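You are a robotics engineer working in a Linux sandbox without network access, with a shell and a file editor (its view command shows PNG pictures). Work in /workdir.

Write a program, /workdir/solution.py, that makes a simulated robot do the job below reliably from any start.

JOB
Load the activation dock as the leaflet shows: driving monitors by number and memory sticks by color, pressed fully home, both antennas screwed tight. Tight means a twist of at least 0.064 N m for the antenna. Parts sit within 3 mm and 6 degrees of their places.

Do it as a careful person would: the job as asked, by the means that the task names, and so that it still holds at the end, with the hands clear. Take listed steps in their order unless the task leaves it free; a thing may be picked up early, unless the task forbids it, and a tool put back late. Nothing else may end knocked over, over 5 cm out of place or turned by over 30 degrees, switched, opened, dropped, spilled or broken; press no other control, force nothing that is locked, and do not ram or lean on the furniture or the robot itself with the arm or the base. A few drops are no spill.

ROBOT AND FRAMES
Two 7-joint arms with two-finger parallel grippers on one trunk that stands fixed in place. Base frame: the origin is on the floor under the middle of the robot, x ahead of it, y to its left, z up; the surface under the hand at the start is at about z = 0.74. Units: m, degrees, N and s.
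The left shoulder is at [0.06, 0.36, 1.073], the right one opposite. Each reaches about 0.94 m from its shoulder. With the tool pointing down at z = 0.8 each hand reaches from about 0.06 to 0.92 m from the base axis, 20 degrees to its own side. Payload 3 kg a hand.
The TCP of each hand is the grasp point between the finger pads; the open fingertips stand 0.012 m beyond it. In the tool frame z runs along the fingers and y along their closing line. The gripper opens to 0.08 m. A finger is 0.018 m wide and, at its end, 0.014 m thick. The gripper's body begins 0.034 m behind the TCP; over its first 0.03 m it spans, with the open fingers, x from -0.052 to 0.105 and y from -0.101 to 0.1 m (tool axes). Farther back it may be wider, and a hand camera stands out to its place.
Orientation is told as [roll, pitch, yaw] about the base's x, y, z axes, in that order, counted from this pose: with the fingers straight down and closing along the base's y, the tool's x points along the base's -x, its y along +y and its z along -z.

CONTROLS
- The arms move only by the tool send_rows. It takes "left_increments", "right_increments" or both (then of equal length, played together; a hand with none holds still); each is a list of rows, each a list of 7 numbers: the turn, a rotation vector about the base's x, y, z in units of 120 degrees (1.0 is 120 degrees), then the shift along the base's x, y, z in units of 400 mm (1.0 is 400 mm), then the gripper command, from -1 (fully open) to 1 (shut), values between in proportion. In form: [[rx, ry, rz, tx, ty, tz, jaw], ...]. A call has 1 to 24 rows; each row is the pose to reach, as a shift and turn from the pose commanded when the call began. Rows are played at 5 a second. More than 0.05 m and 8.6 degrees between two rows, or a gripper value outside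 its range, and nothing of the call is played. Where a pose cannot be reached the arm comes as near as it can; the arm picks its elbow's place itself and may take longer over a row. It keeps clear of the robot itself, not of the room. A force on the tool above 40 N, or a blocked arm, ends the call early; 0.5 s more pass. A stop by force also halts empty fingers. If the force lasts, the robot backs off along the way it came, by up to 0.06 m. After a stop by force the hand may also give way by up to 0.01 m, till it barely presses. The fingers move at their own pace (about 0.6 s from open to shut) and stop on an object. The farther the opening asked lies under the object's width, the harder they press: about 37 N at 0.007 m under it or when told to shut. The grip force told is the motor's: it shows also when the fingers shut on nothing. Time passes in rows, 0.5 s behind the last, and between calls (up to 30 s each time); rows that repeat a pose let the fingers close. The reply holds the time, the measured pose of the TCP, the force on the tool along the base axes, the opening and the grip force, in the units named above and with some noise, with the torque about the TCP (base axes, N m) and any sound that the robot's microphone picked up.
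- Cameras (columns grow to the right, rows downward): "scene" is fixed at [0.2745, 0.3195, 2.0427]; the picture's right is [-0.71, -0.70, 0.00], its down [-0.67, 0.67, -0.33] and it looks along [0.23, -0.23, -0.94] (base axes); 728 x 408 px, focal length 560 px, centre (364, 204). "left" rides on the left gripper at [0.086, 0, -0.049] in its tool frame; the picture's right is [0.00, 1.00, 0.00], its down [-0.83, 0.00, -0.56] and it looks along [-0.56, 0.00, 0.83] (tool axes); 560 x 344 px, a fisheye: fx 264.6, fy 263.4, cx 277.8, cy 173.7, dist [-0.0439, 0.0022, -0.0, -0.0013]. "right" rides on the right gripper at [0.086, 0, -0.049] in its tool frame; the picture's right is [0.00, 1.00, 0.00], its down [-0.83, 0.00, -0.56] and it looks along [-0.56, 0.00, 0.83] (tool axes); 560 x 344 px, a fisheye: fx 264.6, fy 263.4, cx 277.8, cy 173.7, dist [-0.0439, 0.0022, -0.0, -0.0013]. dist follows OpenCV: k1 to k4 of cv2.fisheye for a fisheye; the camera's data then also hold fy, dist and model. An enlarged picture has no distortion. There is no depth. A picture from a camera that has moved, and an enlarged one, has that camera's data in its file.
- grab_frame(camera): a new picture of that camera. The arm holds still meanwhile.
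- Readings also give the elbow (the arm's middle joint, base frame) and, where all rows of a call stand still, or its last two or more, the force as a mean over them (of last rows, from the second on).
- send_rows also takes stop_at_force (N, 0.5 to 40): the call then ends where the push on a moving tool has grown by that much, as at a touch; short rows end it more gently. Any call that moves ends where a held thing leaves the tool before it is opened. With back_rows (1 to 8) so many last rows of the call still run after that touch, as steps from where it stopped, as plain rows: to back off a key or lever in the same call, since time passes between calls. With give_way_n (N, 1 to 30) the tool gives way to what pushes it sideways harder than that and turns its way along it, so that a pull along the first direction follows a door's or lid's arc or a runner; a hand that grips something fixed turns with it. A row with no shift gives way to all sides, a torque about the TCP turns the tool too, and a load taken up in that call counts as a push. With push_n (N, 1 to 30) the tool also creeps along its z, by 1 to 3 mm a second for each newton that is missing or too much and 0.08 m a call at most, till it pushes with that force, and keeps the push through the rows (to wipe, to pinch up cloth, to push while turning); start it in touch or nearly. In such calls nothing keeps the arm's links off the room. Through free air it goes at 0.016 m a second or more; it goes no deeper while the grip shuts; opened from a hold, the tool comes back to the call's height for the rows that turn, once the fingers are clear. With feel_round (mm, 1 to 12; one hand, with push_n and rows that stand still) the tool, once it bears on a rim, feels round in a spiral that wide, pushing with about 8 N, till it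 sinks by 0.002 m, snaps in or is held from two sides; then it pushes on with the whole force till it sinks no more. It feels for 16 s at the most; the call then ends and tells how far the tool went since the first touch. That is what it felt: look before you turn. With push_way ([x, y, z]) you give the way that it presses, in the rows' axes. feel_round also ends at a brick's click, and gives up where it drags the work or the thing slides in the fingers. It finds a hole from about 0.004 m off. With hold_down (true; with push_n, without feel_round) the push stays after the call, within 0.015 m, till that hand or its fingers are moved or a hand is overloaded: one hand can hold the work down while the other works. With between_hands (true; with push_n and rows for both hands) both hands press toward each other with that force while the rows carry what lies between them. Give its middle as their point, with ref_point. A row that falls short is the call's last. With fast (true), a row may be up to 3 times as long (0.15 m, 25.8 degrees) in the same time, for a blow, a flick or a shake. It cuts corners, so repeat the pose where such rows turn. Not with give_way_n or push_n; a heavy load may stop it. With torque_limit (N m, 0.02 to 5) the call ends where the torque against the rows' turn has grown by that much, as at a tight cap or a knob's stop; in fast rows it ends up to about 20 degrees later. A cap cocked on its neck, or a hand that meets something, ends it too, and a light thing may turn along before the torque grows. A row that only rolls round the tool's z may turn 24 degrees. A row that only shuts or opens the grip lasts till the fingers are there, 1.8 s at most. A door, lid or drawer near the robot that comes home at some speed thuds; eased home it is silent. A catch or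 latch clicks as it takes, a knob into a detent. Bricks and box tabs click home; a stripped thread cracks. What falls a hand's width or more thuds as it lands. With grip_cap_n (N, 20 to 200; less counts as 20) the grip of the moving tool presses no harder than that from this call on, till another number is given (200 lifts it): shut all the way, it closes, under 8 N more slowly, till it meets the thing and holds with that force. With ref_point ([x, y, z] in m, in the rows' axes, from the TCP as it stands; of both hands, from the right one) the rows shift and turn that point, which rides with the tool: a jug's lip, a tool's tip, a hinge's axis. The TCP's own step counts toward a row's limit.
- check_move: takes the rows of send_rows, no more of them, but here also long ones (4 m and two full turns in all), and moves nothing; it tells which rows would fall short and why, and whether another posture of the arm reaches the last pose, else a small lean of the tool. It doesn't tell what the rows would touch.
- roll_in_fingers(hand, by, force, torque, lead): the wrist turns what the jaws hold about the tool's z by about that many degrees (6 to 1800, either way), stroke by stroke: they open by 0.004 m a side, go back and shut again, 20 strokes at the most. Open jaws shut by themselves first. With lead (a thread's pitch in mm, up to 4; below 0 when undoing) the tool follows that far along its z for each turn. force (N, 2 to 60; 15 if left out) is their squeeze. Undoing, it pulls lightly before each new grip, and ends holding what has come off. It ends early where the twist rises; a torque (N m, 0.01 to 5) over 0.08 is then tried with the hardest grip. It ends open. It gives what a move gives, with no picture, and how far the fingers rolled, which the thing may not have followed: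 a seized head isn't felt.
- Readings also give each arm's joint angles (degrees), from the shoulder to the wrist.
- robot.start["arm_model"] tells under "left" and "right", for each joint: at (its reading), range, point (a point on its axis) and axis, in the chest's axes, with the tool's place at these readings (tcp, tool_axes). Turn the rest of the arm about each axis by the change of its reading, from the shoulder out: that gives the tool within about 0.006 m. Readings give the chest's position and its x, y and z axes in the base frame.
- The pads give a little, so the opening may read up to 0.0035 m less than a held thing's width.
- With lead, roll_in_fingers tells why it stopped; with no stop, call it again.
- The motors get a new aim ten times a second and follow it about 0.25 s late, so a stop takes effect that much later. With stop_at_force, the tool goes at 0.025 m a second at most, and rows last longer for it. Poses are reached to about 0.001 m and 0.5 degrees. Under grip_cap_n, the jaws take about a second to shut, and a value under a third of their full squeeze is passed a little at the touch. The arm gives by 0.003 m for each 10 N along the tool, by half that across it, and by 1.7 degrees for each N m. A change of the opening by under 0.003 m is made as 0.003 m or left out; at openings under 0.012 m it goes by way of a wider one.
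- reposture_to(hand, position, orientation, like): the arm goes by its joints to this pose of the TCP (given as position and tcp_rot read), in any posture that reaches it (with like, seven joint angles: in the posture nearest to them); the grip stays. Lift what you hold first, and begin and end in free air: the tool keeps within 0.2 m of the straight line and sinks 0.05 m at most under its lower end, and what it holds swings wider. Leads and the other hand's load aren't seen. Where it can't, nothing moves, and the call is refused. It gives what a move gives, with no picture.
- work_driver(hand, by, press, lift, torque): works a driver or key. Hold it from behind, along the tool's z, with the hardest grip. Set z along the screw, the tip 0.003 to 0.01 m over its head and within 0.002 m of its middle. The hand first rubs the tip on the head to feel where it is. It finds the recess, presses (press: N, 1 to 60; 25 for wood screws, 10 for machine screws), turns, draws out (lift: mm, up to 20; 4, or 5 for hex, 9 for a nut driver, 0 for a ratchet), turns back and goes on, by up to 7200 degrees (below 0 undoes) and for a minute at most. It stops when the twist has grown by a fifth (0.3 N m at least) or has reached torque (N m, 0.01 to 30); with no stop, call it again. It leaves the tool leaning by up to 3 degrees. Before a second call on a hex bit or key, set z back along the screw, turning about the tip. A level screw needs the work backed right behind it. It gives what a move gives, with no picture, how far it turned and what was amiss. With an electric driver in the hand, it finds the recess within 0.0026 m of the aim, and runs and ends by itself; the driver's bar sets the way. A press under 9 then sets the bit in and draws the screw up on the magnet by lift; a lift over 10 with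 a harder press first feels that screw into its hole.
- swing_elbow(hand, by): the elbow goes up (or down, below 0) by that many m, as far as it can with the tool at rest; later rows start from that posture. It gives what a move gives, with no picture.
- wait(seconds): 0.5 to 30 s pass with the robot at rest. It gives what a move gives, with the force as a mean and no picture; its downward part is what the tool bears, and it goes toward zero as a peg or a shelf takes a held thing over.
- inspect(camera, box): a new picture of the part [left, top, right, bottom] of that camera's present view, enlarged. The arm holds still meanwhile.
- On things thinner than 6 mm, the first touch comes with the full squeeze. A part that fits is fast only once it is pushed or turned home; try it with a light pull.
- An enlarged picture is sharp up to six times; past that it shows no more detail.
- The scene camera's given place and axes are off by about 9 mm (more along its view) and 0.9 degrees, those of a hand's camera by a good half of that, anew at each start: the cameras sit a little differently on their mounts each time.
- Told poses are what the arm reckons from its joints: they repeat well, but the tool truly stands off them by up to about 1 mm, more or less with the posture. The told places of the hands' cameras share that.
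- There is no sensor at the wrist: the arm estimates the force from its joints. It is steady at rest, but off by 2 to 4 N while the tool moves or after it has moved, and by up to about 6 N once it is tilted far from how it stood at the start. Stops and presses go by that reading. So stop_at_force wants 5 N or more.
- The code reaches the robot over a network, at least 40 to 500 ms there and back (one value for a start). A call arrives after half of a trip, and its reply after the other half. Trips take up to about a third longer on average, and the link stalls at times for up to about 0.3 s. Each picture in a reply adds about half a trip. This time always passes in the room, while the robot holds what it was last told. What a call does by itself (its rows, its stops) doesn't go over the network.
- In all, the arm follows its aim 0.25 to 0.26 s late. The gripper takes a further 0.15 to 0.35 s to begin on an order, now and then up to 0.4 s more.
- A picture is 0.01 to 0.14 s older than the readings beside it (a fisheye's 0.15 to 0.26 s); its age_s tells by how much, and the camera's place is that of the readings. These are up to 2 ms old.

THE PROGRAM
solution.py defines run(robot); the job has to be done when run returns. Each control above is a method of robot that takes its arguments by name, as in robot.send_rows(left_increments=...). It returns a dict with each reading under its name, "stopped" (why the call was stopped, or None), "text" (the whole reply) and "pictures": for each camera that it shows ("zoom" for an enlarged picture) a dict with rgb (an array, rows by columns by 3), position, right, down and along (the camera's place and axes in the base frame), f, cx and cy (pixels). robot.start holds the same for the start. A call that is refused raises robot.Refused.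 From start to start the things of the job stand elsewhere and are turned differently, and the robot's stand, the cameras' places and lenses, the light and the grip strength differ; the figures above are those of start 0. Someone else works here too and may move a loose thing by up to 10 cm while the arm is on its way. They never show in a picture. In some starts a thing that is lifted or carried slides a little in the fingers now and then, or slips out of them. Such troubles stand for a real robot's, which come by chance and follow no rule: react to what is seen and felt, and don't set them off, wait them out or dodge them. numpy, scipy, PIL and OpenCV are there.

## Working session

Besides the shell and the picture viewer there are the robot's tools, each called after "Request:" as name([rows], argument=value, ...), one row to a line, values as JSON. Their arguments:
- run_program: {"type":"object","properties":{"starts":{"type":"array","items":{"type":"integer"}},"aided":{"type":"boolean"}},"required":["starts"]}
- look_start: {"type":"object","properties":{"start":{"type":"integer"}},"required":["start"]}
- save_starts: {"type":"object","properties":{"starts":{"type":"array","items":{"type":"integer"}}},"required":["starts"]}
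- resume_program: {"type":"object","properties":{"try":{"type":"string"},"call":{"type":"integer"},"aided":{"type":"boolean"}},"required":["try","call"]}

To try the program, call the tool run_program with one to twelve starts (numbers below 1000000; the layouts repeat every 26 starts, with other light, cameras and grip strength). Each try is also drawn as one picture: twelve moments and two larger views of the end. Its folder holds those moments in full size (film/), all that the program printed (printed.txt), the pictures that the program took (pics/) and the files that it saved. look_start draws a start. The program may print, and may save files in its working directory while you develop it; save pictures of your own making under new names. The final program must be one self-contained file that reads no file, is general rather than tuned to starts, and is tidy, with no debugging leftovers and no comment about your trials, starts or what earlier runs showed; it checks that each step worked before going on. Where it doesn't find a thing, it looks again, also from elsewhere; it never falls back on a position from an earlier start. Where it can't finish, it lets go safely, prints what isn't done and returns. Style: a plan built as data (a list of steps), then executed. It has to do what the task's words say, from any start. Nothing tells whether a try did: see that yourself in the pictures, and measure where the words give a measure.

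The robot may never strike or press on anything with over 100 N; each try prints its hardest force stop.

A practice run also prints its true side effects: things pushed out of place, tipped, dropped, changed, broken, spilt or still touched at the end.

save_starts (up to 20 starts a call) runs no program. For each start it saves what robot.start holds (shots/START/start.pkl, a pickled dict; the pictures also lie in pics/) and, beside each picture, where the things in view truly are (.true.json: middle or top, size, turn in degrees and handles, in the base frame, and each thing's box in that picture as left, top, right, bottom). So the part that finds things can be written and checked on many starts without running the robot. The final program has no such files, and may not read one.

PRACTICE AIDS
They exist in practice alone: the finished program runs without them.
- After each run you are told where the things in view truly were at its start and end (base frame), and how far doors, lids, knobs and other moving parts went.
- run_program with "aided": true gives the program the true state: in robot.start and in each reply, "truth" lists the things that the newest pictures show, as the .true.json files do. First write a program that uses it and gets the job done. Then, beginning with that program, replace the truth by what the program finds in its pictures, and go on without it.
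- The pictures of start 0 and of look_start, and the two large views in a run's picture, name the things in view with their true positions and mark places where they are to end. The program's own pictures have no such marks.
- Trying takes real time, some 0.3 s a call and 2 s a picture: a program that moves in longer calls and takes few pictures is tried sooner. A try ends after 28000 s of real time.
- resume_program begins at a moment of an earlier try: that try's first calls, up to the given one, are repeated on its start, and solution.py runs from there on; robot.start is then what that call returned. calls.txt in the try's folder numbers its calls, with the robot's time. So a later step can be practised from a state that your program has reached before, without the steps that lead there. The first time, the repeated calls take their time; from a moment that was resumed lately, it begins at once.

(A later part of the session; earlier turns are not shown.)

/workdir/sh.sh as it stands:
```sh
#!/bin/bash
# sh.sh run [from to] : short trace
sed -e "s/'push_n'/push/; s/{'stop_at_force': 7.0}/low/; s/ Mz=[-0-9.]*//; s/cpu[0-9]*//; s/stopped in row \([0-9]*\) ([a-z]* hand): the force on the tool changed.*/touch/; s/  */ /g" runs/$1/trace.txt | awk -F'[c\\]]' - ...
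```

Request:
run_program(starts=[145,151,152,153,154,155,156,157,158,159,160,161], aided=true)

```text
start 145: the program ran to its end; ended at 1250 s after 590 calls; force stops 0; side effects: none; picture: runs/034_start145/film.png
truly, at the start (base frame, m): driving monitor middle [0.437, -0.078, 0.752], turned -167.0 degrees; driving monitor middle [0.796, 0.239, 0.752], turned 8.0 degrees; driving monitor middle [0.714, -0.184, 0.768], turned -97.0 degrees; driving monitor middle [0.439, 0.15, 0.752], turned 105.0 degrees; driving monitor middle [0.61, 0.26, 0.768], turned -90.0 degrees; driving monitor middle [0.649, -0.177, 0.768], turned -97.0 degrees; memory stick middle [0.608, -0.228, 0.773], turned -97.0 degrees; memory stick middle [0.575, 0.315, 0.773], turned -90.0 degrees; antenna middle [0.678, -0.235, 0.778], turned -97.0 degrees; antenna middle [0.645, 0.315, 0.778], turned -90.0 degrees; plug-in holder middle [0.647, -0.199, 0.75], turned -97.0 degrees; display sign middle [0.51, -0.445, 0.76], turned -96.0 degrees; plug-in holder middle [0.61, 0.282, 0.75], turned -90.0 degrees; umbrella canopy middle [0.66, -0.43, 0.768], turned -90.0 degrees; leaflet middle [0.921, -0.018, 0.873], turned -86.0 degrees; foot ring middle [0.47, -0.585, 0.745], turned -90.0 degrees
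truly, at the end (base frame, m): driving monitor middle [0.666, 0.115, 0.782], turned -90.0 degrees; driving monitor middle [0.666, 0.045, 0.782], turned -90.0 degrees; driving monitor middle [0.666, -0.025, 0.782], turned -90.0 degrees; driving monitor middle [0.6, 0.115, 0.782], turned -90.0 degrees; driving monitor middle [0.6, 0.045, 0.782], turned -90.0 degrees; driving monitor middle [0.6, -0.025, 0.782], turned -90.0 degrees; memory stick middle [0.6, 0.173, 0.787], turned -90.0 degrees; memory stick middle [0.6, -0.083, 0.787], turned -90.0 degrees; antenna middle [0.676, -0.083, 0.807], turned -87.0 degrees; antenna middle [0.676, 0.173, 0.807], turned -105.0 degrees; display sign middle [0.51, -0.445, 0.76], turned -96.0 degrees; foot ring middle [0.47, -0.585, 0.745], turned -90.0 degrees; umbrella canopy middle [0.66, -0.43, 0.768], turned -90.0 degrees; display base middle [0.62, -0.645, 0.759], turned -90.0 degrees; plug-in holder middle [0.61, 0.282, 0.75], turned -90.0 degrees; display house middle [0.58, -0.82, 0.763], turned -75.0 degrees
a part slipped out of the left hand
the monitor 4 has moved
The dock is loaded.

start 151: the program ran to its end; ended at 1203 s after 557 calls; force stops 0; side effects: none; picture: runs/034_start151/film.png
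truly, at the start (base frame, m): driving monitor middle [0.514, -0.111, 0.752], turned -2.0 degrees; driving monitor middle [0.773, 0.128, 0.755], turned -89.0 degrees; driving monitor middle [0.745, -0.245, 0.768], turned -95.0 degrees; driving monitor middle [0.518, 0.112, 0.752], turned 34.0 degrees; driving monitor middle [0.664, 0.207, 0.768], turned -93.0 degrees; driving monitor middle [0.681, -0.239, 0.768], turned -95.0 degrees; memory stick middle [0.641, -0.291, 0.773], turned -95.0 degrees; memory stick middle [0.632, 0.264, 0.773], turned -93.0 degrees; antenna middle [0.711, -0.297, 0.778], turned -95.0 degrees; antenna middle [0.702, 0.26, 0.778], turned -93.0 degrees; display sign middle [0.56, -0.495, 0.76], turned -96.0 degrees; umbrella canopy middle [0.71, -0.48, 0.768], turned -90.0 degrees; plug-in holder middle [0.665, 0.229, 0.75], turned -93.0 degrees; plug-in holder middle [0.679, -0.261, 0.75], turned -95.0 degrees; foot ring middle [0.52, -0.635, 0.745], turned -90.0 degrees; display base middle [0.67, -0.695, 0.759], turned -90.0 degrees
truly, at the end (base frame, m): driving monitor middle [0.716, 0.065, 0.782], turned -90.0 degrees; driving monitor middle [0.716, -0.005, 0.782], turned -90.0 degrees; driving monitor middle [0.716, -0.075, 0.782], turned -90.0 degrees; driving monitor middle [0.65, 0.065, 0.782], turned -90.0 degrees; driving monitor middle [0.65, -0.005, 0.782], turned -90.0 degrees; driving monitor middle [0.65, -0.075, 0.782], turned -90.0 degrees; memory stick middle [0.65, 0.123, 0.787], turned -90.0 degrees; memory stick middle [0.65, -0.133, 0.787], turned -90.0 degrees; antenna middle [0.726, -0.133, 0.807], turned -76.0 degrees; antenna middle [0.726, 0.123, 0.807], turned -89.0 degrees; display sign middle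 [0.56, -0.495, 0.76], turned -96.0 degrees; foot ring middle [0.52, -0.635, 0.745], turned -90.0 degrees; umbrella canopy middle [0.71, -0.48, 0.768], turned -90.0 degrees; display base middle [0.67, -0.695, 0.759], turned -90.0 degrees; plug-in holder middle [0.679, -0.261, 0.75], turned -95.0 degrees
The dock is loaded.

start 152: the program ran to its end; ended at 1223 s after 570 calls; force stops 0; side effects: none; picture: runs/034_start152/film.png
truly, at the start (base frame, m): driving monitor middle [0.576, -0.176, 0.752], turned 143.0 degrees; driving monitor middle [0.833, 0.126, 0.768], turned 89.0 degrees; driving monitor middle [0.787, -0.334, 0.768], turned -124.0 degrees; driving monitor middle [0.599, 0.199, 0.752], turned 43.0 degrees; driving monitor middle [0.768, 0.127, 0.768], turned -91.0 degrees; driving monitor middle [0.734, -0.298, 0.768], turned -124.0 degrees; memory stick middle [0.674, -0.323, 0.773], turned -124.0 degrees; memory stick middle [0.734, 0.182, 0.773], turned -91.0 degrees; antenna middle [0.731, -0.363, 0.778], turned -124.0 degrees; antenna middle [0.804, 0.181, 0.778], turned -91.0 degrees; plug-in holder middle [0.721, -0.316, 0.75], turned -124.0 degrees; display sign middle [0.61, -0.545, 0.76], turned -96.0 degrees
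truly, at the end (base frame, m): driving monitor middle [0.766, 0.015, 0.782], turned -90.0 degrees; driving monitor middle [0.766, -0.055, 0.782], turned -90.0 degrees; driving monitor middle [0.766, -0.125, 0.782], turned -90.0 degrees; driving monitor middle [0.7, 0.015, 0.782], turned -90.0 degrees; driving monitor middle [0.7, -0.055, 0.782], turned -90.0 degrees; driving monitor middle [0.7, -0.125, 0.782], turned -90.0 degrees; memory stick middle [0.7, 0.073, 0.787], turned -90.0 degrees; memory stick middle [0.7, -0.183, 0.787], turned -90.0 degrees; antenna middle [0.776, -0.183, 0.807], turned -102.0 degrees; antenna middle [0.776, 0.073, 0.807], turned -89.0 degrees; display sign middle [0.61, -0.545, 0.76], turned -96.0 degrees; foot ring middle [0.57, -0.685, 0.745], turned -90.0 degrees; umbrella canopy middle [0.76, -0.53, 0.768], turned -90.0 degrees; plug-in holder middle [0.721, -0.316, 0.75], turned -124.0 degrees
The dock is loaded.

start 153: the program ran to its end; ended at 1199 s after 536 calls; force stops 0; side effects: none; picture: runs/034_start153/film.png
truly, at the start (base frame, m): driving monitor middle [0.549, -0.098, 0.752], turned -80.0 degrees; driving monitor middle [0.779, 0.283, 0.752], turned 123.0 degrees; driving monitor middle [0.836, -0.191, 0.768], turned -95.0 degrees; driving monitor middle [0.57, 0.109, 0.76], turned -177.0 degrees; driving monitor middle [0.663, 0.284, 0.768], turned -90.0 degrees; driving monitor middle [0.628, -0.013, 0.76], turned 17.0 degrees; memory stick middle [0.731, -0.237, 0.773], turned -95.0 degrees; memory stick middle [0.628, 0.339, 0.773], turned -90.0 degrees; antenna middle [0.801, -0.243, 0.778], turned -95.0 degrees; antenna middle [0.698, 0.339, 0.778], turned -90.0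 degrees; plug-in holder middle [0.663, 0.306, 0.75], turned -90.0 degrees; display sign middle [0.61, -0.445, 0.76], turned -96.0 degrees; plug-in holder middle [0.769, -0.207, 0.75], turned -95.0 degrees; leaflet middle [0.998, 0.148, 0.873], turned -91.0 degrees
truly, at the end (base frame, m): driving monitor middle [0.766, 0.115, 0.782], turned -90.0 degrees; driving monitor middle [0.766, 0.045, 0.782], turned -90.0 degrees; driving monitor middle [0.766, -0.025, 0.782], turned -90.0 degrees; driving monitor middle [0.7, 0.115, 0.782], turned -90.0 degrees; driving monitor middle [0.7, 0.045, 0.782], turned -90.0 degrees; driving monitor middle [0.7, -0.025, 0.782], turned -90.0 degrees; memory stick middle [0.7, 0.173, 0.787], turned -90.0 degrees; memory stick middle [0.7, -0.083, 0.787], turned -90.0 degrees; antenna middle [0.776, -0.083, 0.807], turned -78.0 degrees; antenna middle [0.776, 0.173, 0.807], turned -88.0 degrees; foot ring middle [0.57, -0.585, 0.745], turned -90.0 degrees; display sign middle [0.61, -0.445, 0.76], turned -96.0 degrees; plug-in holder middle [0.663, 0.306, 0.75], turned -90.0 degrees; display base middle [0.72, -0.645, 0.759], turned -90.0 degrees; umbrella canopy middle [0.76, -0.43, 0.768], turned -90.0 degrees
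The dock is loaded.

start 154: the program ran to its end; ended at 1662 s after 766 calls; force stops 0; side effects: none; picture: runs/034_start154/film.png
truly, at the start (base frame, m): driving monitor middle [0.575, -0.052, 0.752], turned 70.0 degrees; driving monitor middle [0.821, 0.25, 0.752], turned -64.0 degrees; driving monitor middle [0.777, -0.156, 0.752], turned -153.0 degrees; driving monitor middle [0.551, 0.206, 0.752], turned 151.0 degrees; driving monitor middle [0.736, 0.322, 0.768], turned -85.0 degrees; driving monitor middle [0.657, -0.166, 0.768], turned -68.0 degrees; memory stick middle [0.645, -0.23, 0.773], turned -68.0 degrees; memory stick middle [0.697, 0.374, 0.773], turned -85.0 degrees; antenna middle [0.71, -0.205, 0.778], turned -68.0 degrees; antenna middle [0.767, 0.379, 0.778], turned -85.0 degrees; display sign middle [0.61, -0.395, 0.76], turned -96.0 degrees; umbrella canopy middle [0.76, -0.38, 0.768], turned -90.0 degrees; plug-in holder middle [0.665, -0.187, 0.75], turned -68.0 degrees; foot ring middle [0.57, -0.535, 0.745], turned -90.0 degrees; display base middle [0.72, -0.595, 0.759], turned -90.0 degrees
truly, at the end (base frame, m): driving monitor middle [0.766, 0.165, 0.782], turned -90.0 degrees; driving monitor middle [0.766, 0.095, 0.782], turned -90.0 degrees; driving monitor middle [0.766, 0.025, 0.782], turned -90.0 degrees; driving monitor middle [0.7, 0.165, 0.782], turned -90.0 degrees; driving monitor middle [0.7, 0.095, 0.782], turned -90.0 degrees; driving monitor middle [0.7, 0.025, 0.782], turned -90.0 degrees; memory stick middle [0.7, 0.223, 0.787], turned -90.0 degrees; memory stick middle [0.7, -0.033, 0.787], turned -90.0 degrees; antenna middle [0.776, -0.033, 0.807], turned -5.0 degrees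; antenna middle [0.776, 0.223, 0.807], turned -88.0 degrees; foot ring middle [0.57, -0.535, 0.745], turned -90.0 degrees; display sign middle [0.61, -0.395, 0.76], turned -96.0 degrees; display base middle [0.72, -0.595, 0.759], turned -90.0 degrees; display car middle [0.59, -0.805, 0.755], turned -82.0 degrees; umbrella canopy middle [0.76, -0.38, 0.768], turned -90.0 degrees; plug-in holder middle [0.735, 0.343, 0.75], turned -85.0 degrees
The dock is loaded.

start 155: the program ran to its end; ended at 1344 s after 640 calls; force stops 0; side effects: none; picture: runs/034_start155/film.png
truly, at the start (base frame, m): driving monitor middle [0.529, -0.045, 0.753], turned 71.0 degrees; driving monitor middle [0.614, 0.21, 0.76], turned 175.0 degrees; driving monitor middle [0.749, -0.17, 0.752], turned 126.0 degrees; driving monitor middle [0.461, 0.179, 0.752], turned 69.0 degrees; driving monitor middle [0.637, 0.284, 0.768], turned -93.0 degrees; driving monitor middle [0.605, -0.147, 0.768], turned -88.0 degrees; memory stick middle [0.572, -0.204, 0.773], turned -88.0 degrees; memory stick middle [0.604, 0.341, 0.773], turned -93.0 degrees; antenna middle [0.642, -0.201, 0.778], turned -88.0 degrees; antenna middle [0.674, 0.338, 0.778], turned -93.0 degrees; plug-in holder middle [0.638, 0.306, 0.75], turned -93.0 degrees; display sign middle [0.51, -0.445, 0.76], turned -96.0 degrees; plug-in holder middle [0.605, -0.169, 0.75], turned -88.0 degrees; umbrella canopy middle [0.66, -0.43, 0.768], turned -90.0 degrees; foot ring middle [0.47, -0.585, 0.745], turned -90.0 degrees
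truly, at the end (base frame, m): driving monitor middle [0.666, 0.115, 0.782], turned -90.0 degrees; driving monitor middle [0.666, 0.045, 0.782], turned -90.0 degrees; driving monitor middle [0.666, -0.025, 0.782], turned -90.0 degrees; driving monitor middle [0.6, 0.115, 0.782], turned -90.0 degrees; driving monitor middle [0.6, 0.045, 0.782], turned -90.0 degrees; driving monitor middle [0.6, -0.025, 0.782], turned -90.0 degrees; memory stick middle [0.6, 0.173, 0.787], turned -90.0 degrees; memory stick middle [0.6, -0.083, 0.787], turned -90.0 degrees; antenna middle [0.676, -0.083, 0.807], turned -66.0 degrees; antenna middle [0.676, 0.173, 0.807], turned -106.0 degrees; display sign middle [0.51, -0.445, 0.76], turned -96.0 degrees; foot ring middle [0.47, -0.585, 0.745], turned -90.0 degrees; umbrella canopy middle [0.66, -0.43, 0.768], turned -90.0 degrees; display base middle [0.62, -0.645, 0.759], turned -90.0 degrees; plug-in holder middle [0.638, 0.306, 0.75], turned -93.0 degrees; display house middle [0.58, -0.82, 0.763], turned -75.0 degrees
the monitor 1 has moved
the monitor 1 is not where it was
The dock is loaded.

start 156: the program ran to its end; ended at 1438 s after 617 calls; force stops 0; side effects: none; picture: runs/034_start156/film.png
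truly, at the start (base frame, m): driving monitor middle [0.519, -0.167, 0.768], turned -64.0 degrees; driving monitor middle [0.798, 0.289, 0.752], turned 58.0 degrees; driving monitor middle [0.783, -0.124, 0.752], turned -27.0 degrees; driving monitor middle [0.491, 0.158, 0.752], turned -8.0 degrees; driving monitor middle [0.632, 0.324, 0.768], turned -84.0 degrees; driving monitor middle [0.578, -0.139, 0.768], turned -64.0 degrees; memory stick middle [0.57, -0.204, 0.773], turned -64.0 degrees; memory stick middle [0.591, 0.375, 0.773], turned -84.0 degrees; antenna middle [0.633, -0.173, 0.778], turned -64.0 degrees; antenna middle [0.66, 0.383, 0.778], turned -84.0 degrees; display sign middle [0.56, -0.395, 0.76], turned -96.0 degrees; umbrella canopy middle [0.71, -0.38, 0.768], turned -90.0 degrees; plug-in holder middle [0.587, -0.159, 0.75], turned -64.0 degrees; foot ring middle [0.52, -0.535, 0.745], turned -90.0 degrees; plug-in holder middle [0.629, 0.346, 0.75], turned -84.0 degrees; display base middle [0.67, -0.595, 0.759], turned -90.0 degrees
truly, at the end (base frame, m): driving monitor middle [0.716, 0.165, 0.782], turned -90.0 degrees; driving monitor middle [0.716, 0.095, 0.782], turned -90.0 degrees; driving monitor middle [0.716, 0.025, 0.782], turned -90.0 degrees; driving monitor middle [0.65, 0.165, 0.782], turned -90.0 degrees; driving monitor middle [0.65, 0.095, 0.782], turned -90.0 degrees; driving monitor middle [0.65, 0.025, 0.782], turned -90.0 degrees; memory stick middle [0.65, 0.223, 0.787], turned -90.0 degrees; memory stick middle [0.65, -0.033, 0.787], turned -90.0 degrees; antenna middle [0.726, -0.033, 0.807], turned -45.0 degrees; antenna middle [0.726, 0.223, 0.807], turned -90.0 degrees; foot ring middle [0.52, -0.535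, 0.745], turned -90.0 degrees; display sign middle [0.56, -0.395, 0.76], turned -96.0 degrees; plug-in holder middle [0.629, 0.346, 0.75], turned -84.0 degrees; display base middle [0.67, -0.595, 0.759], turned -90.0 degrees; umbrella canopy middle [0.71, -0.38, 0.768], turned -90.0 degrees; display car middle [0.54, -0.805, 0.755], turned -82.0 degrees
the monitor 4 has moved
the monitor 4 has moved
the hand met something on its way down to the monitor 4
The dock is loaded.

start 157: the program ran to its end; ended at 1446 s after 653 calls; force stops 0; side effects: none; picture: runs/034_start157/film.png
truly, at the start (base frame, m): driving monitor middle [0.622, -0.17, 0.752], turned -74.0 degrees; driving monitor middle [0.799, 0.162, 0.768], turned 88.0 degrees; driving monitor middle [0.757, -0.326, 0.752], turned 104.0 degrees; driving monitor middle [0.55, 0.073, 0.752], turned 15.0 degrees; driving monitor middle [0.734, 0.164, 0.768], turned -92.0 degrees; driving monitor middle [0.599, -0.275, 0.768], turned -98.0 degrees; memory stick middle [0.557, -0.325, 0.773], turned -98.0 degrees; memory stick middle [0.701, 0.221, 0.773], turned -92.0 degrees; antenna middle [0.626, -0.335, 0.778], turned -98.0 degrees; antenna middle [0.771, 0.218, 0.778], turned -92.0 degrees; plug-in holder middle [0.735, 0.186, 0.75], turned -92.0 degrees; plug-in holder middle [0.596, -0.297, 0.75], turned -98.0 degrees; display sign middle [0.61, -0.545, 0.76], turned -96.0 degrees; leaflet middle [0.971, 0.016, 0.873], turned -95.0 degrees
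truly, at the end (base frame, m): driving monitor middle [0.765, 0.015, 0.783], turned -90.0 degrees; driving monitor middle [0.766, -0.055, 0.782], turned -90.0 degrees; driving monitor middle [0.766, -0.125, 0.782], turned -90.0 degrees; driving monitor middle [0.7, 0.015, 0.782], turned -90.0 degrees; driving monitor middle [0.7, -0.055, 0.782], turned -90.0 degrees; driving monitor middle [0.7, -0.125, 0.782], turned -90.0 degrees; memory stick middle [0.7, 0.073, 0.787], turned -90.0 degrees; memory stick middle [0.7, -0.183, 0.787], turned -90.0 degrees; antenna middle [0.776, -0.183, 0.807], turned -84.0 degrees; antenna middle [0.776, 0.073, 0.807], turned -80.0 degrees; display sign middle [0.61, -0.545, 0.76], turned -96.0 degrees; foot ring middle [0.57, -0.685, 0.745], turned -90.0 degrees; plug-in holder middle [0.596, -0.297, 0.75], turned -98.0 degrees; umbrella canopy middle [0.76, -0.53, 0.768], turned -90.0 degrees
the left arm finds no way there
The dock is loaded.

start 158: the program ran to its end; ended at 1367 s after 594 calls; force stops 0; side effects: none; picture: runs/034_start158/film.png
truly, at the start (base frame, m): driving monitor middle [0.515, -0.037, 0.752], turned 107.0 degrees; driving monitor middle [0.791, 0.261, 0.768], turned 92.0 degrees; driving monitor middle [0.788, 0.033, 0.752], turned 72.0 degrees; driving monitor middle [0.58, 0.229, 0.752], turned 24.0 degrees; driving monitor middle [0.726, 0.259, 0.768], turned -88.0 degrees; driving monitor middle [0.643, -0.216, 0.768], turned -87.0 degrees; memory stick middle [0.611, -0.273, 0.773], turned -87.0 degrees; memory stick middle [0.688, 0.312, 0.773], turned -88.0 degrees; antenna middle [0.681, -0.269, 0.778], turned -87.0 degrees; antenna middle [0.758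, 0.315, 0.778], turned -88.0 degrees; plug-in holder middle [0.725, 0.281, 0.75], turned -88.0 degrees; plug-in holder middle [0.645, -0.238, 0.75], turned -87.0 degrees; display sign middle [0.56, -0.445, 0.76], turned -96.0 degrees; umbrella canopy middle [0.71, -0.43, 0.768], turned -90.0 degrees
truly, at the end (base frame, m): driving monitor middle [0.716, 0.115, 0.782], turned -90.0 degrees; driving monitor middle [0.716, 0.045, 0.782], turned -90.0 degrees; driving monitor middle [0.716, -0.025, 0.782], turned -90.0 degrees; driving monitor middle [0.65, 0.115, 0.782], turned -90.0 degrees; driving monitor middle [0.65, 0.045, 0.782], turned -90.0 degrees; driving monitor middle [0.65, -0.025, 0.782], turned -90.0 degrees; memory stick middle [0.65, 0.173, 0.787], turned -90.0 degrees; memory stick middle [0.65, -0.083, 0.787], turned -90.0 degrees; antenna middle [0.726, -0.083, 0.807], turned -62.0 degrees; antenna middle [0.726, 0.173, 0.807], turned -88.0 degrees; display sign middle [0.56, -0.445, 0.76], turned -96.0 degrees; foot ring middle [0.52, -0.585, 0.745], turned -90.0 degrees; umbrella canopy middle [0.71, -0.43, 0.768], turned -90.0 degrees; display base middle [0.67, -0.645, 0.759], turned -90.0 degrees; plug-in holder middle [0.644, -0.238, 0.75], turned -87.0 degrees
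the monitor 4 has moved
The dock is loaded.

start 159: the program ran to its end; ended at 2209 s after 1215 calls; force stops 0; side effects: none; picture: runs/034_start159/film.png
truly, at the start (base frame, m): driving monitor middle [0.649, -0.072, 0.752], turned -158.0 degrees; driving monitor middle [0.841, 0.273, 0.768], turned 86.0 degrees; driving monitor middle [0.88, -0.127, 0.752], turned -166.0 degrees; driving monitor middle [0.591, 0.263, 0.752], turned -43.0 degrees; driving monitor middle [0.776, 0.278, 0.768], turned -94.0 degrees; driving monitor middle [0.702, -0.187, 0.768], turned -119.0 degrees; memory stick middle [0.644, -0.218, 0.773], turned -119.0 degrees; memory stick middle [0.745, 0.335, 0.773], turned -94.0 degrees; antenna middle [0.705, -0.252, 0.778], turned -119.0 degrees; antenna middle [0.815, 0.33, 0.778], turned -94.0 degrees; plug-in holder middle [0.691, -0.206, 0.75], turned -119.0 degrees; display sign middle [0.66, -0.445, 0.76], turned -96.0 degrees; plug-in holder middle [0.778, 0.299, 0.75], turned -94.0 degrees; umbrella canopy middle [0.81, -0.43, 0.768], turned -90.0 degrees
truly, at the end (base frame, m): driving monitor middle [0.816, 0.115, 0.782], turned -90.0 degrees; driving monitor middle [0.816, 0.045, 0.782], turned -90.0 degrees; driving monitor middle [0.816, -0.025, 0.782], turned -90.0 degrees; driving monitor middle [0.75, 0.115, 0.782], turned -90.0 degrees; driving monitor middle [0.75, 0.045, 0.782], turned -90.0 degrees; driving monitor middle [0.75, -0.025, 0.782], turned -90.0 degrees; memory stick middle [0.75, 0.173, 0.787], turned -90.0 degrees; memory stick middle [0.75, -0.083, 0.787], turned -90.0 degrees; antenna middle [0.826, -0.083, 0.807], turned -58.0 degrees; antenna middle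 [0.826, 0.173, 0.807], turned -132.0 degrees; foot ring middle [0.62, -0.585, 0.745], turned -90.0 degrees; display sign middle [0.66, -0.445, 0.76], turned -96.0 degrees
The dock is loaded.

start 160: the program ran to its end; ended at 1419 s after 642 calls; force stops 0; side effects: none; picture: runs/034_start160/film.png
truly, at the start (base frame, m): driving monitor middle [0.498, -0.025, 0.752], turned 76.0 degrees; driving monitor middle [0.773, 0.146, 0.752], turned -104.0 degrees; driving monitor middle [0.752, -0.123, 0.752], turned -108.0 degrees; driving monitor middle [0.448, 0.136, 0.752], turned -45.0 degrees; driving monitor middle [0.621, 0.208, 0.76], turned 1.0 degrees; driving monitor middle [0.578, -0.192, 0.768], turned -98.0 degrees; memory stick middle [0.535, -0.241, 0.773], turned -98.0 degrees; memory stick middle [0.596, 0.322, 0.773], turned -86.0 degrees; antenna middle [0.605, -0.251, 0.778], turned -98.0 degrees; antenna middle [0.666, 0.327, 0.778], turned -86.0 degrees; plug-in holder middle [0.575, -0.213, 0.75], turned -98.0 degrees; umbrella canopy middle [0.66, -0.43, 0.768], turned -90.0 degrees; display sign middle [0.51, -0.445, 0.76], turned -96.0 degrees; plug-in holder middle [0.634, 0.292, 0.75], turned -86.0 degrees; foot ring middle [0.47, -0.585, 0.745], turned -90.0 degrees; display base middle [0.62, -0.645, 0.759], turned -90.0 degrees
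truly, at the end (base frame, m): driving monitor middle [0.666, 0.115, 0.782], turned -90.0 degrees; driving monitor middle [0.666, 0.045, 0.782], turned -90.0 degrees; driving monitor middle [0.666, -0.025, 0.782], turned -90.0 degrees; driving monitor middle [0.6, 0.115, 0.782], turned -90.0 degrees; driving monitor middle [0.6, 0.045, 0.782], turned -90.0 degrees; driving monitor middle [0.6, -0.025, 0.782], turned -90.0 degrees; memory stick middle [0.6, 0.173, 0.787], turned -90.0 degrees; memory stick middle [0.6, -0.083, 0.787], turned -90.0 degrees; antenna middle [0.676, -0.083, 0.807], turned -71.0 degrees; antenna middle [0.676, 0.173, 0.807], turned -94.0 degrees; display sign middle [0.51, -0.445, 0.76], turned -96.0 degrees; foot ring middle [0.47, -0.585, 0.745], turned -90.0 degrees; umbrella canopy middle [0.66, -0.43, 0.768], turned -90.0 degrees; display base middle [0.62, -0.645, 0.759], turned -90.0 degrees; plug-in holder middle [0.634, 0.292, 0.75], turned -86.0 degrees; plug-in holder middle [0.575, -0.213, 0.75], turned -98.0 degrees
the left antenna has moved
The dock is loaded.

start 161: the program ran to its end; ended at 1457 s after 606 calls; force stops 0; side effects: none; picture: runs/034_start161/film.png
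truly, at the start (base frame, m): driving monitor middle [0.484, -0.14, 0.752], turned 87.0 degrees; driving monitor middle [0.714, 0.273, 0.768], turned 64.0 degrees; driving monitor middle [0.75, -0.094, 0.752], turned -85.0 degrees; driving monitor middle [0.516, 0.336, 0.752], turned 83.0 degrees; driving monitor middle [0.655, 0.301, 0.768], turned -116.0 degrees; driving monitor middle [0.638, -0.094, 0.768], turned -86.0 degrees; memory stick middle [0.607, -0.152, 0.773], turned -86.0 degrees; memory stick middle [0.648, 0.366, 0.773], turned -116.0 degrees; antenna middle [0.677, -0.147, 0.778], turned -86.0 degrees; antenna middle [0.711, 0.335, 0.778], turned -116.0 degrees; umbrella canopy middle [0.66, -0.38, 0.768], turned -90.0 degrees; plug-in holder middle [0.665, 0.321, 0.75], turned -116.0 degrees; display sign middle [0.51, -0.395, 0.76], turned -96.0 degrees; plug-in holder middle [0.639, -0.116, 0.75], turned -86.0 degrees; leaflet middle [0.895, 0.077, 0.873], turned -87.0 degrees; foot ring middle [0.47, -0.535, 0.745], turned -90.0 degrees
truly, at the end (base frame, m): driving monitor middle [0.666, 0.165, 0.782], turned -90.0 degrees; driving monitor middle [0.666, 0.095, 0.782], turned -90.0 degrees; driving monitor middle [0.666, 0.025, 0.782], turned -90.0 degrees; driving monitor middle [0.6, 0.165, 0.782], turned -90.0 degrees; driving monitor middle [0.6, 0.095, 0.782], turned -90.0 degrees; driving monitor middle [0.6, 0.025, 0.782], turned -90.0 degrees; memory stick middle [0.6, 0.223, 0.787], turned -90.0 degrees; memory stick middle [0.6, -0.033, 0.787], turned -90.0 degrees; antenna middle [0.676, -0.033, 0.807], turned -63.0 degrees; antenna middle [0.676, 0.223, 0.807], turned -121.0 degrees; foot ring middle [0.47, -0.535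, 0.745], turned -90.0 degrees; display sign middle [0.51, -0.395, 0.76], turned -96.0 degrees; display base middle [0.62, -0.595, 0.759], turned -90.0 degrees; umbrella canopy middle [0.66, -0.38, 0.768], turned -90.0 degrees; plug-in holder middle [0.664, 0.321, 0.75], turned -116.0 degrees; display house middle [0.58, -0.77, 0.763], turned -75.0 degrees
The dock is loaded.
```

```bash
cd /workdir; cat /tmp/t38.txt; grep -n "monitor 4\|PRINT" runs/034_start156/trace.txt | cut -c1-200 | head -20; echo; grep -B6 -A8 "finds no way" runs/034_start157/trace.txt | cut -c1-220; echo; grep -n "choose\|stroke_poses\|PRINT" runs/034_start159/trace.txt | cut -c1-170
```

```text
3 monitor 3 [ 954 -108  752] [156 186 -22] up [0. 1. 0.] NONE 3s
8 monitor 4 [881  51 752] [ 35 195 -22] up [0. 1. 0.] NONE 94s
10 monitor 4 [918 158 752] [-166  180  -22] up [0. 1. 0.] NONE 19s
3 of 93
3 monitor 1 [908 -37 752] [ 85 140 -22] up [ 0. -1.  0.] NONE 5s
7 monitor 1 [990 278 752] [-254  274  -22] up [ 0. -1.  0.] NONE 5s
12 monitor 1 [959 356 752] [-226  171  -22] up [ 0. -1.  0.] NONE 5s
3 of 93
2:[56 c37] survey fix4 monitor 1:[518, -167, 767]l3 monitor 2:[797, 290, 751]l88 monitor 3:[782, -123, 750]l90 monitor 4:[876, 328, 767]l70 monitor 5:[640, 326, 776]l90 monitor 6:[577, -138, 767]l0 pl
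54:[447 c214] examine monitor 4 l a=0.54 [885.9 315.5 763.2] err=[169.9 150.5 -18.8] tilt=67.1/0 misfit=[280.1 -18.8 136.3] cpu1
57:[459 c218] PRINT the monitor 4 has moved
58:[472 c225] examine monitor 4 l a=0.51 [888.1 328.8 768.7] err=[172.1 163.8 -13.3] tilt=58.3/0 misfit=[289.2 -13.3 113.1] cpu1
60:[483 c228] PRINT the monitor 4 has moved
61:[494 c234] examine monitor 4 l a=0.51 [888.8 325.5 768.7] err=[172.8 160.5 -13.3] tilt=58.0/0 misfit=[287.9 -13.3 106.6] cpu1
64:[507 c241] PRINT the hand met something on its way down to the monitor 4
66:[567 c271] survey fix4 monitor 4:[489, 161, 752]l88 monitor 5:[640, 326, 776]l90 monitor 6:[577, -138, 767]l0 ple stick:[569, -203, 770]l0 ink stick:[590, 376, 773]l0 t antenna:[660, 384, 775]l0 t 
67:[584 c275] examine monitor 4 r a=0.93 [490.2 160.9 752.2] err=[-0.8  0.9  0.2] tilt=90.0/90 misfit=[159.1 -29.8 115.7] cpu1
73:[627 c297] examine monitor 4 r a=0.76 [512.6 136.9 760.3] err=[-0.4  0.9  0.3] tilt=0.0/0 misfit=[139.7 -21.7 149.1] cpu1
83:[684 c327] examine monitor 4 l a=0.58 [649.5 165.4 782.4] err=[-0.5  0.4  0.4] tilt=0.0/0 misfit=[0.5 0.4 0.1] cpu1
170:[1374 c585] examine monitor 4 l a=0.82 [649.3 165.4 782.3] err=[-0.7  0.4  0.3] tilt=0.0/0 misfit=[0.4 0.3 0. ] cpu1
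179:[1438 c616] PRINT The dock is loaded.

[326 c161]       REFUSED reposture_to was refused: it found no way there; nothing moved
[326 c162]       REFUSED reposture_to was refused: it found no way there; nothing moved
[328 c164]       REFUSED reposture_to was refused: it found no way there; nothing moved
[328 c165]       REFUSED reposture_to was refused: it found no way there; nothing moved
[330 c167]       REFUSED reposture_to was refused: it found no way there; nothing moved
[330 c168]       REFUSED reposture_to was refused: it found no way there; nothing moved
[330 c168] PRINT the left arm finds no way there
[336 c170]       l {'stop_at_force': 7.0} p=[542.6 203.3 774.8] ang=[-120.2   24.    -0.1] F=[-0.4  2.   0.8] Mz=0.130 w=23.9  
[350 c177] examine monitor 2 l a=0.99 [540.7 200.7 760.2] err=[-0.3 -0.3  0.2] tilt=0.0/0 misfit=[341.1 -21.8 149.7] cpu1
[350 c177] choose r c=2.4 w=46/60 pick=[149.7  -8. ] place=[-0. -8.] goal=[765.  -56.3 782. ] at=[-0.   0.  17.5] cpu0
[367 c185]       r {'stop_at_force': 7.0} p=[540.4 201.4 777.6] ang=[150.1  -7.9   0. ] F=[ 0.5  0.2 -0.1] Mz=0.130 w=60.1  
[377 c190]   grip a=1 d=[-0.1 -0.2 -0.1] [ 0. -0. -0.] w=45.2 err=[-0.3 -1.2 -0.3] tilt=0.2/0 nominal err=[-0.3 -1.  -0.3] tilt=0.2/0
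[377 c191] look_at_dock [0.2 0.1 0.1] cpu0
[384 c196]       r {'stop_at_force': 7.0} p=[765.4 -55.7 805.2] ang=[ 0.2 -8.1 -0.1] F=[ 1.   0.5 -3.5] Mz=0.230 w=45.2 stopped in row 1 (right hand): the force on the tool changed by as muc 
[387 c197]       r {'push_n': 15} p=[765.4 -55.9 799.9] ang=[ 0.1 -8.2  0.1] F=[-4.5 -1.  11.5] Mz=0.140 w=45.2  ['heard: snap']

4:[84 c41] choose l c=5.2 w=46/60 pick=[-67.8 -32. ] place=[-120.   58.] goal=[613.   24.3 760. ] at=[-0.  12.  14.5] cpu1
10:[120 c60] choose l c=1.8 w=46/60 pick=[-119.7  -16. ] place=[  0. -16.] goal=[816.  114.4 782. ] at=[-0.  -3.  11.5] cpu0
22:[178 c94] choose l c=5.8 w=46/60 pick=[ -4.4 -16. ] place=[-90. -16.] goal=[613.   84.3 760. ] at=[-0.  -0.   8.5] cpu2
26:[212 c112] choose l c=3.3 w=46/60 pick=[-89.9  24. ] place=[-180.   24.] goal=[816.   44.4 782. ] at=[ 0.  -3.  17.5] cpu0
37:[276 c148] choose r c=12.4 w=40/54 pick=[-165.9   28. ] place=[150.  28.] goal=[593.  124.3 752. ] at=[-6. 15. -0.] cpu12
41:[320 c167] choose l c=4.1 w=46/60 pick=[-119.9  -32. ] place=[-120.   58.] goal=[613.   44.3 760. ] at=[-0.   5.8  8.5] cpu0
46:[362 c189] choose r c=4.3 w=46/60 pick=[60.5 16. ] place=[-180.   16.] goal=[816.  -25.6 782. ] at=[-0.  -3.  17.5] cpu0
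58:[427 c224] choose l c=4.5 w=46/60 pick=[-133.1   52. ] place=[-90. -38.] goal=[592.9 184.3 760. ] at=[-0.   9.  14.5] cpu1
63:[467 c245] choose l c=0.3 w=24/38 pick=[0. 0.] place=[-90.  -0.] goal=[750.  114.4 782. ] at=[-0.   0.   8.5] cpu0
75:[519 c280] choose l c=0.6 w=24/38 pick=[-94.5  -8. ] place=[-90.  -8.] goal=[750.   44.4 782. ] at=[ 0.  -0.   8.5] cpu0
86:[565 c312] choose r c=1.0 w=24/38 pick=[60.5 -8. ] place=[90. -8.] goal=[750.  -25.6 782. ] at=[-0.   0.   8.5] cpu0
100:[624 c348] choose l c=2.9 w=19/33 pick=[151.4  16. ] place=[-180.   16.] goal=[749.9 172.4 787. ] at=[-0.  3.  9.] cpu0
114:[689 c384] choose l c=3.2 w=9/23 pick=[85. 24.] place=[90. 24.] goal=[750.1 -83.6 787. ] at=[0. 0. 9.] cpu0
127:[751 c422] choose l c=0.8 w=13/27 pick=[ 48.7 -16. ] place=[ 10. -16.] goal=[825.9 172.4 807. ] at=[3. 0. 2.] cpu1
136:[792 c450] stroke_poses left 20 [64. -8.  0.] cpu0
142:[1078 c587] stroke_poses left 20 [64. -8.  0.] cpu0
150:[1222 c660] choose r c=1.2 w=13/27 pick=[128.8  24. ] place=[-170.   24.] goal=[826.1 -83.6 807. ] at=[-0. -0.  2.] cpu2
158:[1259 c685] stroke_poses right 16 [ 80. -24.  -0.] cpu0
164:[1608 c881] stroke_poses right 16 [ 80. -24.  -0.] cpu0
180:[1858 c1012] stroke_poses right 16 [ 80. -24.  -0.] cpu0
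187:[2088 c1145] stroke_poses right 16 [ 80. -24.  -0.] cpu0
194:[2209 c1214] PRINT The dock is loaded.
```

```bash
cd /workdir; W=190 ./sh.sh 034_start159 420 1300; W=200 ./sh.sh 034_start157 135 162; W=220 ./sh.sh 034_start156 0 38;  W=200 ./sh.sh 034_start156 205 245
```

```text
[751 c422] examine left antenna l a=0.85 [815.6 329.2 777.8] err=[-0.4 -0.8 -0.2] tilt=0.0/0 misfit=[157.1 -29.2 0. ] 
[751 c422] choose l c=0.8 w=13/27 pick=[ 48.7 -16. ] place=[ 10. -16.] goal=[825.9 172.4 807. ] at=[3. 0. 2.] 
[759 c424] hop l p=[817.4 331.4 900. ] ang=[ 49. -16. -0.2] F=[ 2.3 0.6 -0.7] w=79.8 dq [ 1. -0. -2. 0. 1. -1. -0.]
[766 c431] l low p=[818.6 332. 779.4] ang=[ 48.8 -16.1 0.2] F=[2.7 1.5 0.6] w=27.5 
[771 c435] grip a=1 d=[ 5.2 -0.3 17.6] [-0. 0. 0.] w=11.4 err=[ 1.4 -0.7 -0.8] tilt=0.1/0 nominal err=[ 1.5 -0.4 17.5] tilt=0.1/0
[771 c436] look_at_dock [-0.1 -0.3 -0.2] 
[777 c441] l low p=[829.7 173.1 830.9] ang=[ 10. -16.2 -0.1] F=[1.9 0.7 0.6] w=11.4 touch
[780 c442] l {push: 6} p=[829.7 173.2 830.9] ang=[ 10. -16.3 -0.1] F=[2.4 0. 6.4] w=11.4 
[780 c443] ease rest=[0.5 1.8 0.6] p=[829.7 173.1 830.9] ang=[ 10. -16.3 -0. ] F=[2.5 2.1 3.9] w=11.4 
[792 c450] examine left antenna l a=0.81 [825.7 172.3 811.1] err=[-0.3 -0.7 0.1] tilt=0.0/0 misfit=[0.2 4.1 0. ] 
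[792 c450] stroke_poses left 20 [64. -8. 0.] 
[806 c457] l low p=[825.7 172.3 818.8] ang=[64. -8.1 0. ] F=[ 2.4 -0.2 -1.7] w=25.6 
[816 c463] l {push: 5} p=[825.8 172.3 817.2] ang=[-88.2 -7.9 0.1] F=[-0.1 0.1 5.9] w=12.5 
[816 c464] ease rest=[ 3.1 -1.7 -0.7] p=[825.7 172.3 817.2] ang=[-88.2 -7.9 0.2] F=[ 6. -2.6 1.1] w=12.5 
[1076 c585] hop l p=[805.8 155.2 899.5] ang=[-140.1 14.9 0.2] F=[2.6 0. 0.2] w=80.0 dq [-1. -0. 2. 0. -1. -0. 1.]
[1078 c587] examine left antenna l a=0.91 [825.9 172.2 807.4] err=[-0.1 -0.8 0.4] tilt=0.0/0 misfit=[0.3 0.4 0. ] 
[1078 c587] stroke_poses left 20 [64. -8. 0.] 
[1085 c589] hop l p=[816.3 174.6 900. ] ang=[64. -8.2 0. ] F=[ 2.7 0.1 -0.4] w=80.0 dq [ 1. 0. -2. 0. 2. -0. -1.]
[1091 c593] l low p=[826.2 171.9 814.9] ang=[64. -7.7 0. ] F=[ 1.8 -0.7 -0.6] w=26.4 
[1098 c596] l {push: 5} p=[825.8 171.7 813.6] ang=[-87.7 -8.1 0.2] F=[-3.2 -0.4 4.3] w=12.3 
[1098 c597] ease rest=[ 2.1 -0.8 -0.9] p=[825.8 171.7 813.7] ang=[-88. -8.1 0.3] F=[ 2.9 -2.8 1. ] w=12.3 
[1208 c653] examine left antenna l a=0.94 [825.9 172.3 807.2] err=[-0.1 -0.7 0.2] tilt=0.0/0 misfit=[0.1 0.2 0. ] 
[1221 c658] hop r p=[ 707.3 -254.8 899.9] ang=[140.1 -11.9 0. ] F=[ 0.6 -0.4 -2.4] w=80.0 dq [-2. -0. 2. 0. -2. -0. 1.]
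[1222 c660] examine right antenna r a=0.88 [ 705.2 -252.4 777.5] err=[ 0.2 -0.4 -0.5] tilt=0.0/0 misfit=[207.6 -29.5 0. ] 
[1222 c660] choose r c=1.2 w=13/27 pick=[128.8 24. ] place=[-170. 24.] goal=[826.1 -83.6 807. ] at=[-0. -0. 2.] 
[1231 c665] r low p=[ 704.9 -252.3 780.1] ang=[128.8 23.8 0. ] F=[-0.4 1.4 2.1] w=26.9 
[1237 c669] grip a=1 d=[-0.1 -0.1 -0.1] [-0. -0. -0.] w=13.0 err=[-1. -0.8 -1. ] tilt=0.0/0 nominal err=[-0.8 -0.9 -1.1] tilt=0.0/0
[1237 c670] look_at_dock [-0.2 -0.5 -0.2] 
[1243 c675] r low p=[825.5 -83.7 812.2] ang=[-170.2 23.9 0.1] F=[ 0. 0.7 -0.2] w=13.0 touch
[1246 c676] r {push: 6} p=[825.6 -83.6 812.2] ang=[-170.2 24. 0. ] F=[-2.7 -0.8 5.8] w=13.0 
[1246 c677] ease rest=[ 0.4 0.1 -2.5] p=[825.6 -83.6 812.2] ang=[-170.2 24.1 0. ] F=[1.8 1.9 0.6] w=13.0 
[1259 c685] examine right antenna r a=0.84 [826. -83.6 811.4] err=[ 0. -0.6 0.4] tilt=0.0/0 misfit=[0.1 4.4 0. ] 
[1259 c685] stroke_poses right 16 [ 80. -24. -0.] 
[1269 c691] r low p=[826.4 -83.2 818.1] ang=[ 80.4 -24. 0.1] F=[ 0. -0.1 -0.6] w=25.8 
[1278 c697] r {push: 5} p=[826.2 -83.8 817.9] ang=[-39.8 -24.2 0. ] F=[-2.8 1.7 4.6] w=12.2 
[1278 c698] ease rest=[ 1. 1.4 -1.5] p=[826.1 -83.8 817.9] ang=[-39.8 -24.2 0. ] F=[1.9 2. 1.8] w=12.2 
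[1598 c875] hop r p=[779.2 -66.6 949.5] ang=[-20.2 -12.1 0. ] F=[ 0. 1.2 -0.9] w=25.6 dq [ 0. 0. -0. -0. 0. 0. 0.]
[1608 c881] examine right antenna r a=0.80 [825.6 -83.5 807.5] err=[-0.4 -0.5 0.5] tilt=0.0/0 misfit=[0.5 0.5 0. ] 
[1608 c881] stroke_poses right 16 [ 80. -24. -0.] 
[1612 c883] hop r p=[815.9 -86.6 899.7] ang=[ 80.1 -24.1 -0.2] F=[-0.5 -1.4 -2.1] w=79.8 dq [-1. -0. 2. 0. -2. -1. 1.]
[1619 c889] r low p=[826.1 -83.4 814.2] ang=[ 80.2 -23.7 -0.2] F=[-0.4 -0.4 -1.3] w=25.8 
[1628 c895] r {push: 5} p=[824.9 -82.9 813.9] ang=[-39.5 -24.2 0. ] F=[-6.2 1.6 6.7] w=12.2 
[1630 c898] ease rest=[ 2.7 -1.6 -1.8] p=[824.8 -82.8 813.9] ang=[-39.9 -24.3 0.1] F=[ 3.9 1.3 -0.4] w=12.2 
[1752 c965] examine right antenna r a=0.85 [826. -83.7 807.4] err=[-0. -0.7 0.4] tilt=0.0/0 misfit=[0.1 0.4 0. ] 
[1770 c971] examine monitor 1 l a=1.00 [815.7 114.2 782. ] err=[-0.3 -0.8 -0. ] tilt=0.0/0 misfit=[ 0.3 -0. 0.1] 
[1780 c976] examine monitor 2 l a=1.00 [815.4 44.2 782.2] err=[-0.6 -0.8 0.2] tilt=0.0/0 misfit=[0.6 0.2 0.4] 
[1790 c981] examine monitor 3 l a=0.98 [815.3 -25.2 782.7] err=[-0.7 -0.2 0.7] tilt=0.0/0 misfit=[0.8 0.7 0.1] 
[1797 c985] examine monitor 4 l a=0.86 [749.7 114.1 781.9] err=[-0.3 -0.9 -0.1] tilt=0.0/0 misfit=[ 0.4 -0.1 0.3] 
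[1804 c989] examine monitor 5 l a=0.96 [749.7 44.2 782. ] err=[-0.3 -0.8 0. ] tilt=0.0/0 misfit=[0.4 0. 0.3] 
[1814 c993] examine monitor 6 l a=0.84 [749.6 -25.2 782. ] err=[-0.4 -0.2 0. ] tilt=0.0/0 misfit=[0.7 0. 0. ] 
[1822 c997] examine purple stick l a=0.96 [749.4 172.2 787.3] err=[-0.6 -0.8 0.3] tilt=0.0/1 misfit=[0.6 0.3 0.4] 
[1832 c1002] examine pink stick l a=0.97 [749.4 -83.7 787.3] err=[-0.6 -0.7 0.3] tilt=0.0/0 misfit=[0.7 0.3 0.4] 
[1842 c1007] examine left antenna l a=0.85 [825.7 172.3 807.1] err=[-0.3 -0.7 0.1] tilt=0.0/0 misfit=[0.2 0.1 0. ] 
[1858 c1012] examine right antenna r a=0.62 [826.1 -83.9 809.2] err=[ 0.1 -0.9 2.2] tilt=0.0/0 misfit=[0.3 2.2 0. ] 
[1858 c1012] stroke_poses right 16 [ 80. -24. -0.] 
[1863 c1014] hop r p=[816.7 -87.3 899.2] ang=[ 79.9 -23.9 -0.2] F=[ 1.3 -0.4 -2.1] w=80.0 dq [-1. -0. 2. 0. -2. -1. 1.]
[1870 c1020] r low p=[825.4 -84. 816.2] ang=[ 79.9 -24.1 0.2] F=[-0.3 -1.4 -2. ] w=26.2 
[1878 c1026] r {push: 5} p=[826.9 -84.7 814.8] ang=[-39.8 -24.3 0.2] F=[-0.9 -1.2 7.3] w=12.3 
[1880 c1028] ease rest=[-0.4 -1.6 -3.1] p=[826.8 -84.6 814.8] ang=[-40.1 -24.3 0.2] F=[ 3.4 -0.6 0.5] w=12.3 
[2081 c1140] hop r p=[779.6 -66.3 949.9] ang=[-20.1 -11.9 -0. ] F=[-0.6 -0.3 -1.9] w=25.8 dq [ 0. 0. -0. -1. 0. 0. -0.]
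[2088 c1145] examine right antenna r a=0.92 [826. -83.5 807. ] err=[ 0. -0.5 0. ] tilt=0.0/0 misfit=[0.1 0. 0. ] 
[2088 c1145] stroke_poses right 16 [ 80. -24. -0.] 
[2090 c1146] hop r p=[816.7 -86.9 899.4] ang=[ 80.1 -23.9 0.1] F=[-1.3 -0.1 -3.6] w=80.0 dq [-1. 0. 2. -0. -2. 0. 1.]
[2095 c1149] r low p=[826.7 -83.6 814.1] ang=[ 80.1 -24.2 -0.1] F=[-1.1 -1.1 -0.7] w=25.6 
[2104 c1155] r {push: 5} p=[826.7 -84.4 813.5] ang=[-39.6 -24.3 -0.1] F=[-5.8 -0.7 5.9] w=12.5 
[2105 c1157] ease rest=[-0.5 -0.7 -1.3] p=[826.6 -84.4 813.5] ang=[-39.9 -24.2 -0.1] F=[0.8 0.3 0.8] w=12.5 
[2202 c1211] examine right antenna r a=0.60 [826. -83.8 809.2] err=[ 0. -0.8 2.2] tilt=0.0/0 misfit=[0.2 2.2 0. ] 
[2208 c1213] hop r p=[ 420. -500.4 1019.6] ang=[-0.2 0.1 0. ] F=[ 0.4 -0.5 -0.7] w=79.5 dq [ 1. 0. -1. -0. -1. 0. 1.]
[2209 c1214] PRINT The dock is loaded.
[2209 c1214] END
[283 c135] ease rest=[-0.7 0.6 1. ] p=[764.3 13.9 794.4] ang=[-179.9 16.6 0.3] F=[ 2. -1.7 2.4] w=46.0 
[297 c143] examine monitor 1 l a=0.99 [764.4 14.1 782.3] err=[-0.6 -0.9 -0.7] tilt=0.0/2 misfit=[0.8 0.3 0.2] 
[301 c145] hop l p=[795.7 161.9 900.4] ang=[-20. -12. -0.2] F=[-2.4 -2.6 -0.6] w=80.1 dq [-0. 0. 0. -0. 0. 0. -0.]
[308 c149] examine monitor 2 l a=0.99 [798.3 161.1 768. ] err=[-0.7 -0.9 -0. ] tilt=0.0/0 misfit=[219.9 -14. 178. ] 
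[308 c149] choose l c=6.4 w=24/38 pick=[-92. 24.] place=[90. 24.] goal=[765. -56.3 782. ] at=[ 3. -0. 14.5] 
[319 c156] l low p=[798.3 164.4 782.3] ang=[-92.1 24. -0.1] F=[-3.4 0.4 1.3] w=38.5 
[326 c161] REFUSED reposture_to was refused: it found no way there; nothing moved
[326 c162] REFUSED reposture_to was refused: it found no way there; nothing moved
[56 c37] calibrate [682.2 95.8 774. ] -90.0 shift [-0.8 0.9 -0. ] 
[56 c37] survey fix4 monitor 1:[518, -167, 767]l3 monitor 2:[797, 290, 751]l88 monitor 3:[782, -123, 750]l90 monitor 4:[876, 328, 767]l70 monitor 5:[640, 326, 776]l90 monitor 6:[577, -138, 767]l0 ple stick:[569, -203, 77
[425 c205] examine monitor 3 r a=0.84 [715.2 26. 782.8] err=[-0.8 1. 0.8] tilt=0.0/0 misfit=[0.3 0.8 0.2] 
[431 c207] hop r p=[ 419.3 -500. 1020.2] ang=[ 0.1 0. -0.2] F=[1.2 1.6 0.5] w=79.9 dq [ 2. 0. -2. -0. -1. -0. 1.]
[447 c214] examine monitor 4 l a=0.54 [885.9 315.5 763.2] err=[169.9 150.5 -18.8] tilt=67.1/0 misfit=[280.1 -18.8 136.3] 
[447 c214] choose l c=13.9 w=24/54 pick=[-161.9 52. ] place=[-120. -11.3] goal=[512.2 135.9 760. ] at=[15. -0. 20.5] 
[458 c216] hop l p=[875. 311.5 899.7] ang=[-161.8 52.1 -0.1] F=[-0.3 2. 0.8] w=79.9 dq [ 1. 0. -2. -0. 1. -0. 0.]
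[459 c218] PRINT the monitor 4 has moved
[472 c225] examine monitor 4 l a=0.51 [888.1 328.8 768.7] err=[172.1 163.8 -13.3] tilt=58.3/0 misfit=[289.2 -13.3 113.1] 
[472 c225] choose l c=7.4 w=24/35 pick=[-164.4 52. ] place=[-150. -6.] goal=[512.2 135.9 760. ] at=[ 9. -0. 20.5] 
[483 c228] PRINT the monitor 4 has moved
[494 c234] examine monitor 4 l a=0.51 [888.8 325.5 768.7] err=[172.8 160.5 -13.3] tilt=58.0/0 misfit=[287.9 -13.3 106.6] 
[494 c234] choose l c=4.6 w=24/35 pick=[ 4.1 -36. ] place=[-30. 22.] goal=[512.2 135.9 760. ] at=[-0. -0. 20.5] 
[507 c241] l low p=[871.9 323.7 799.3] ang=[ 4.6 -36. 0.1] F=[ 2.4 -0.5 -0.3] w=34.8 touch
[507 c241] PRINT the hand met something on its way down to the monitor 4
```

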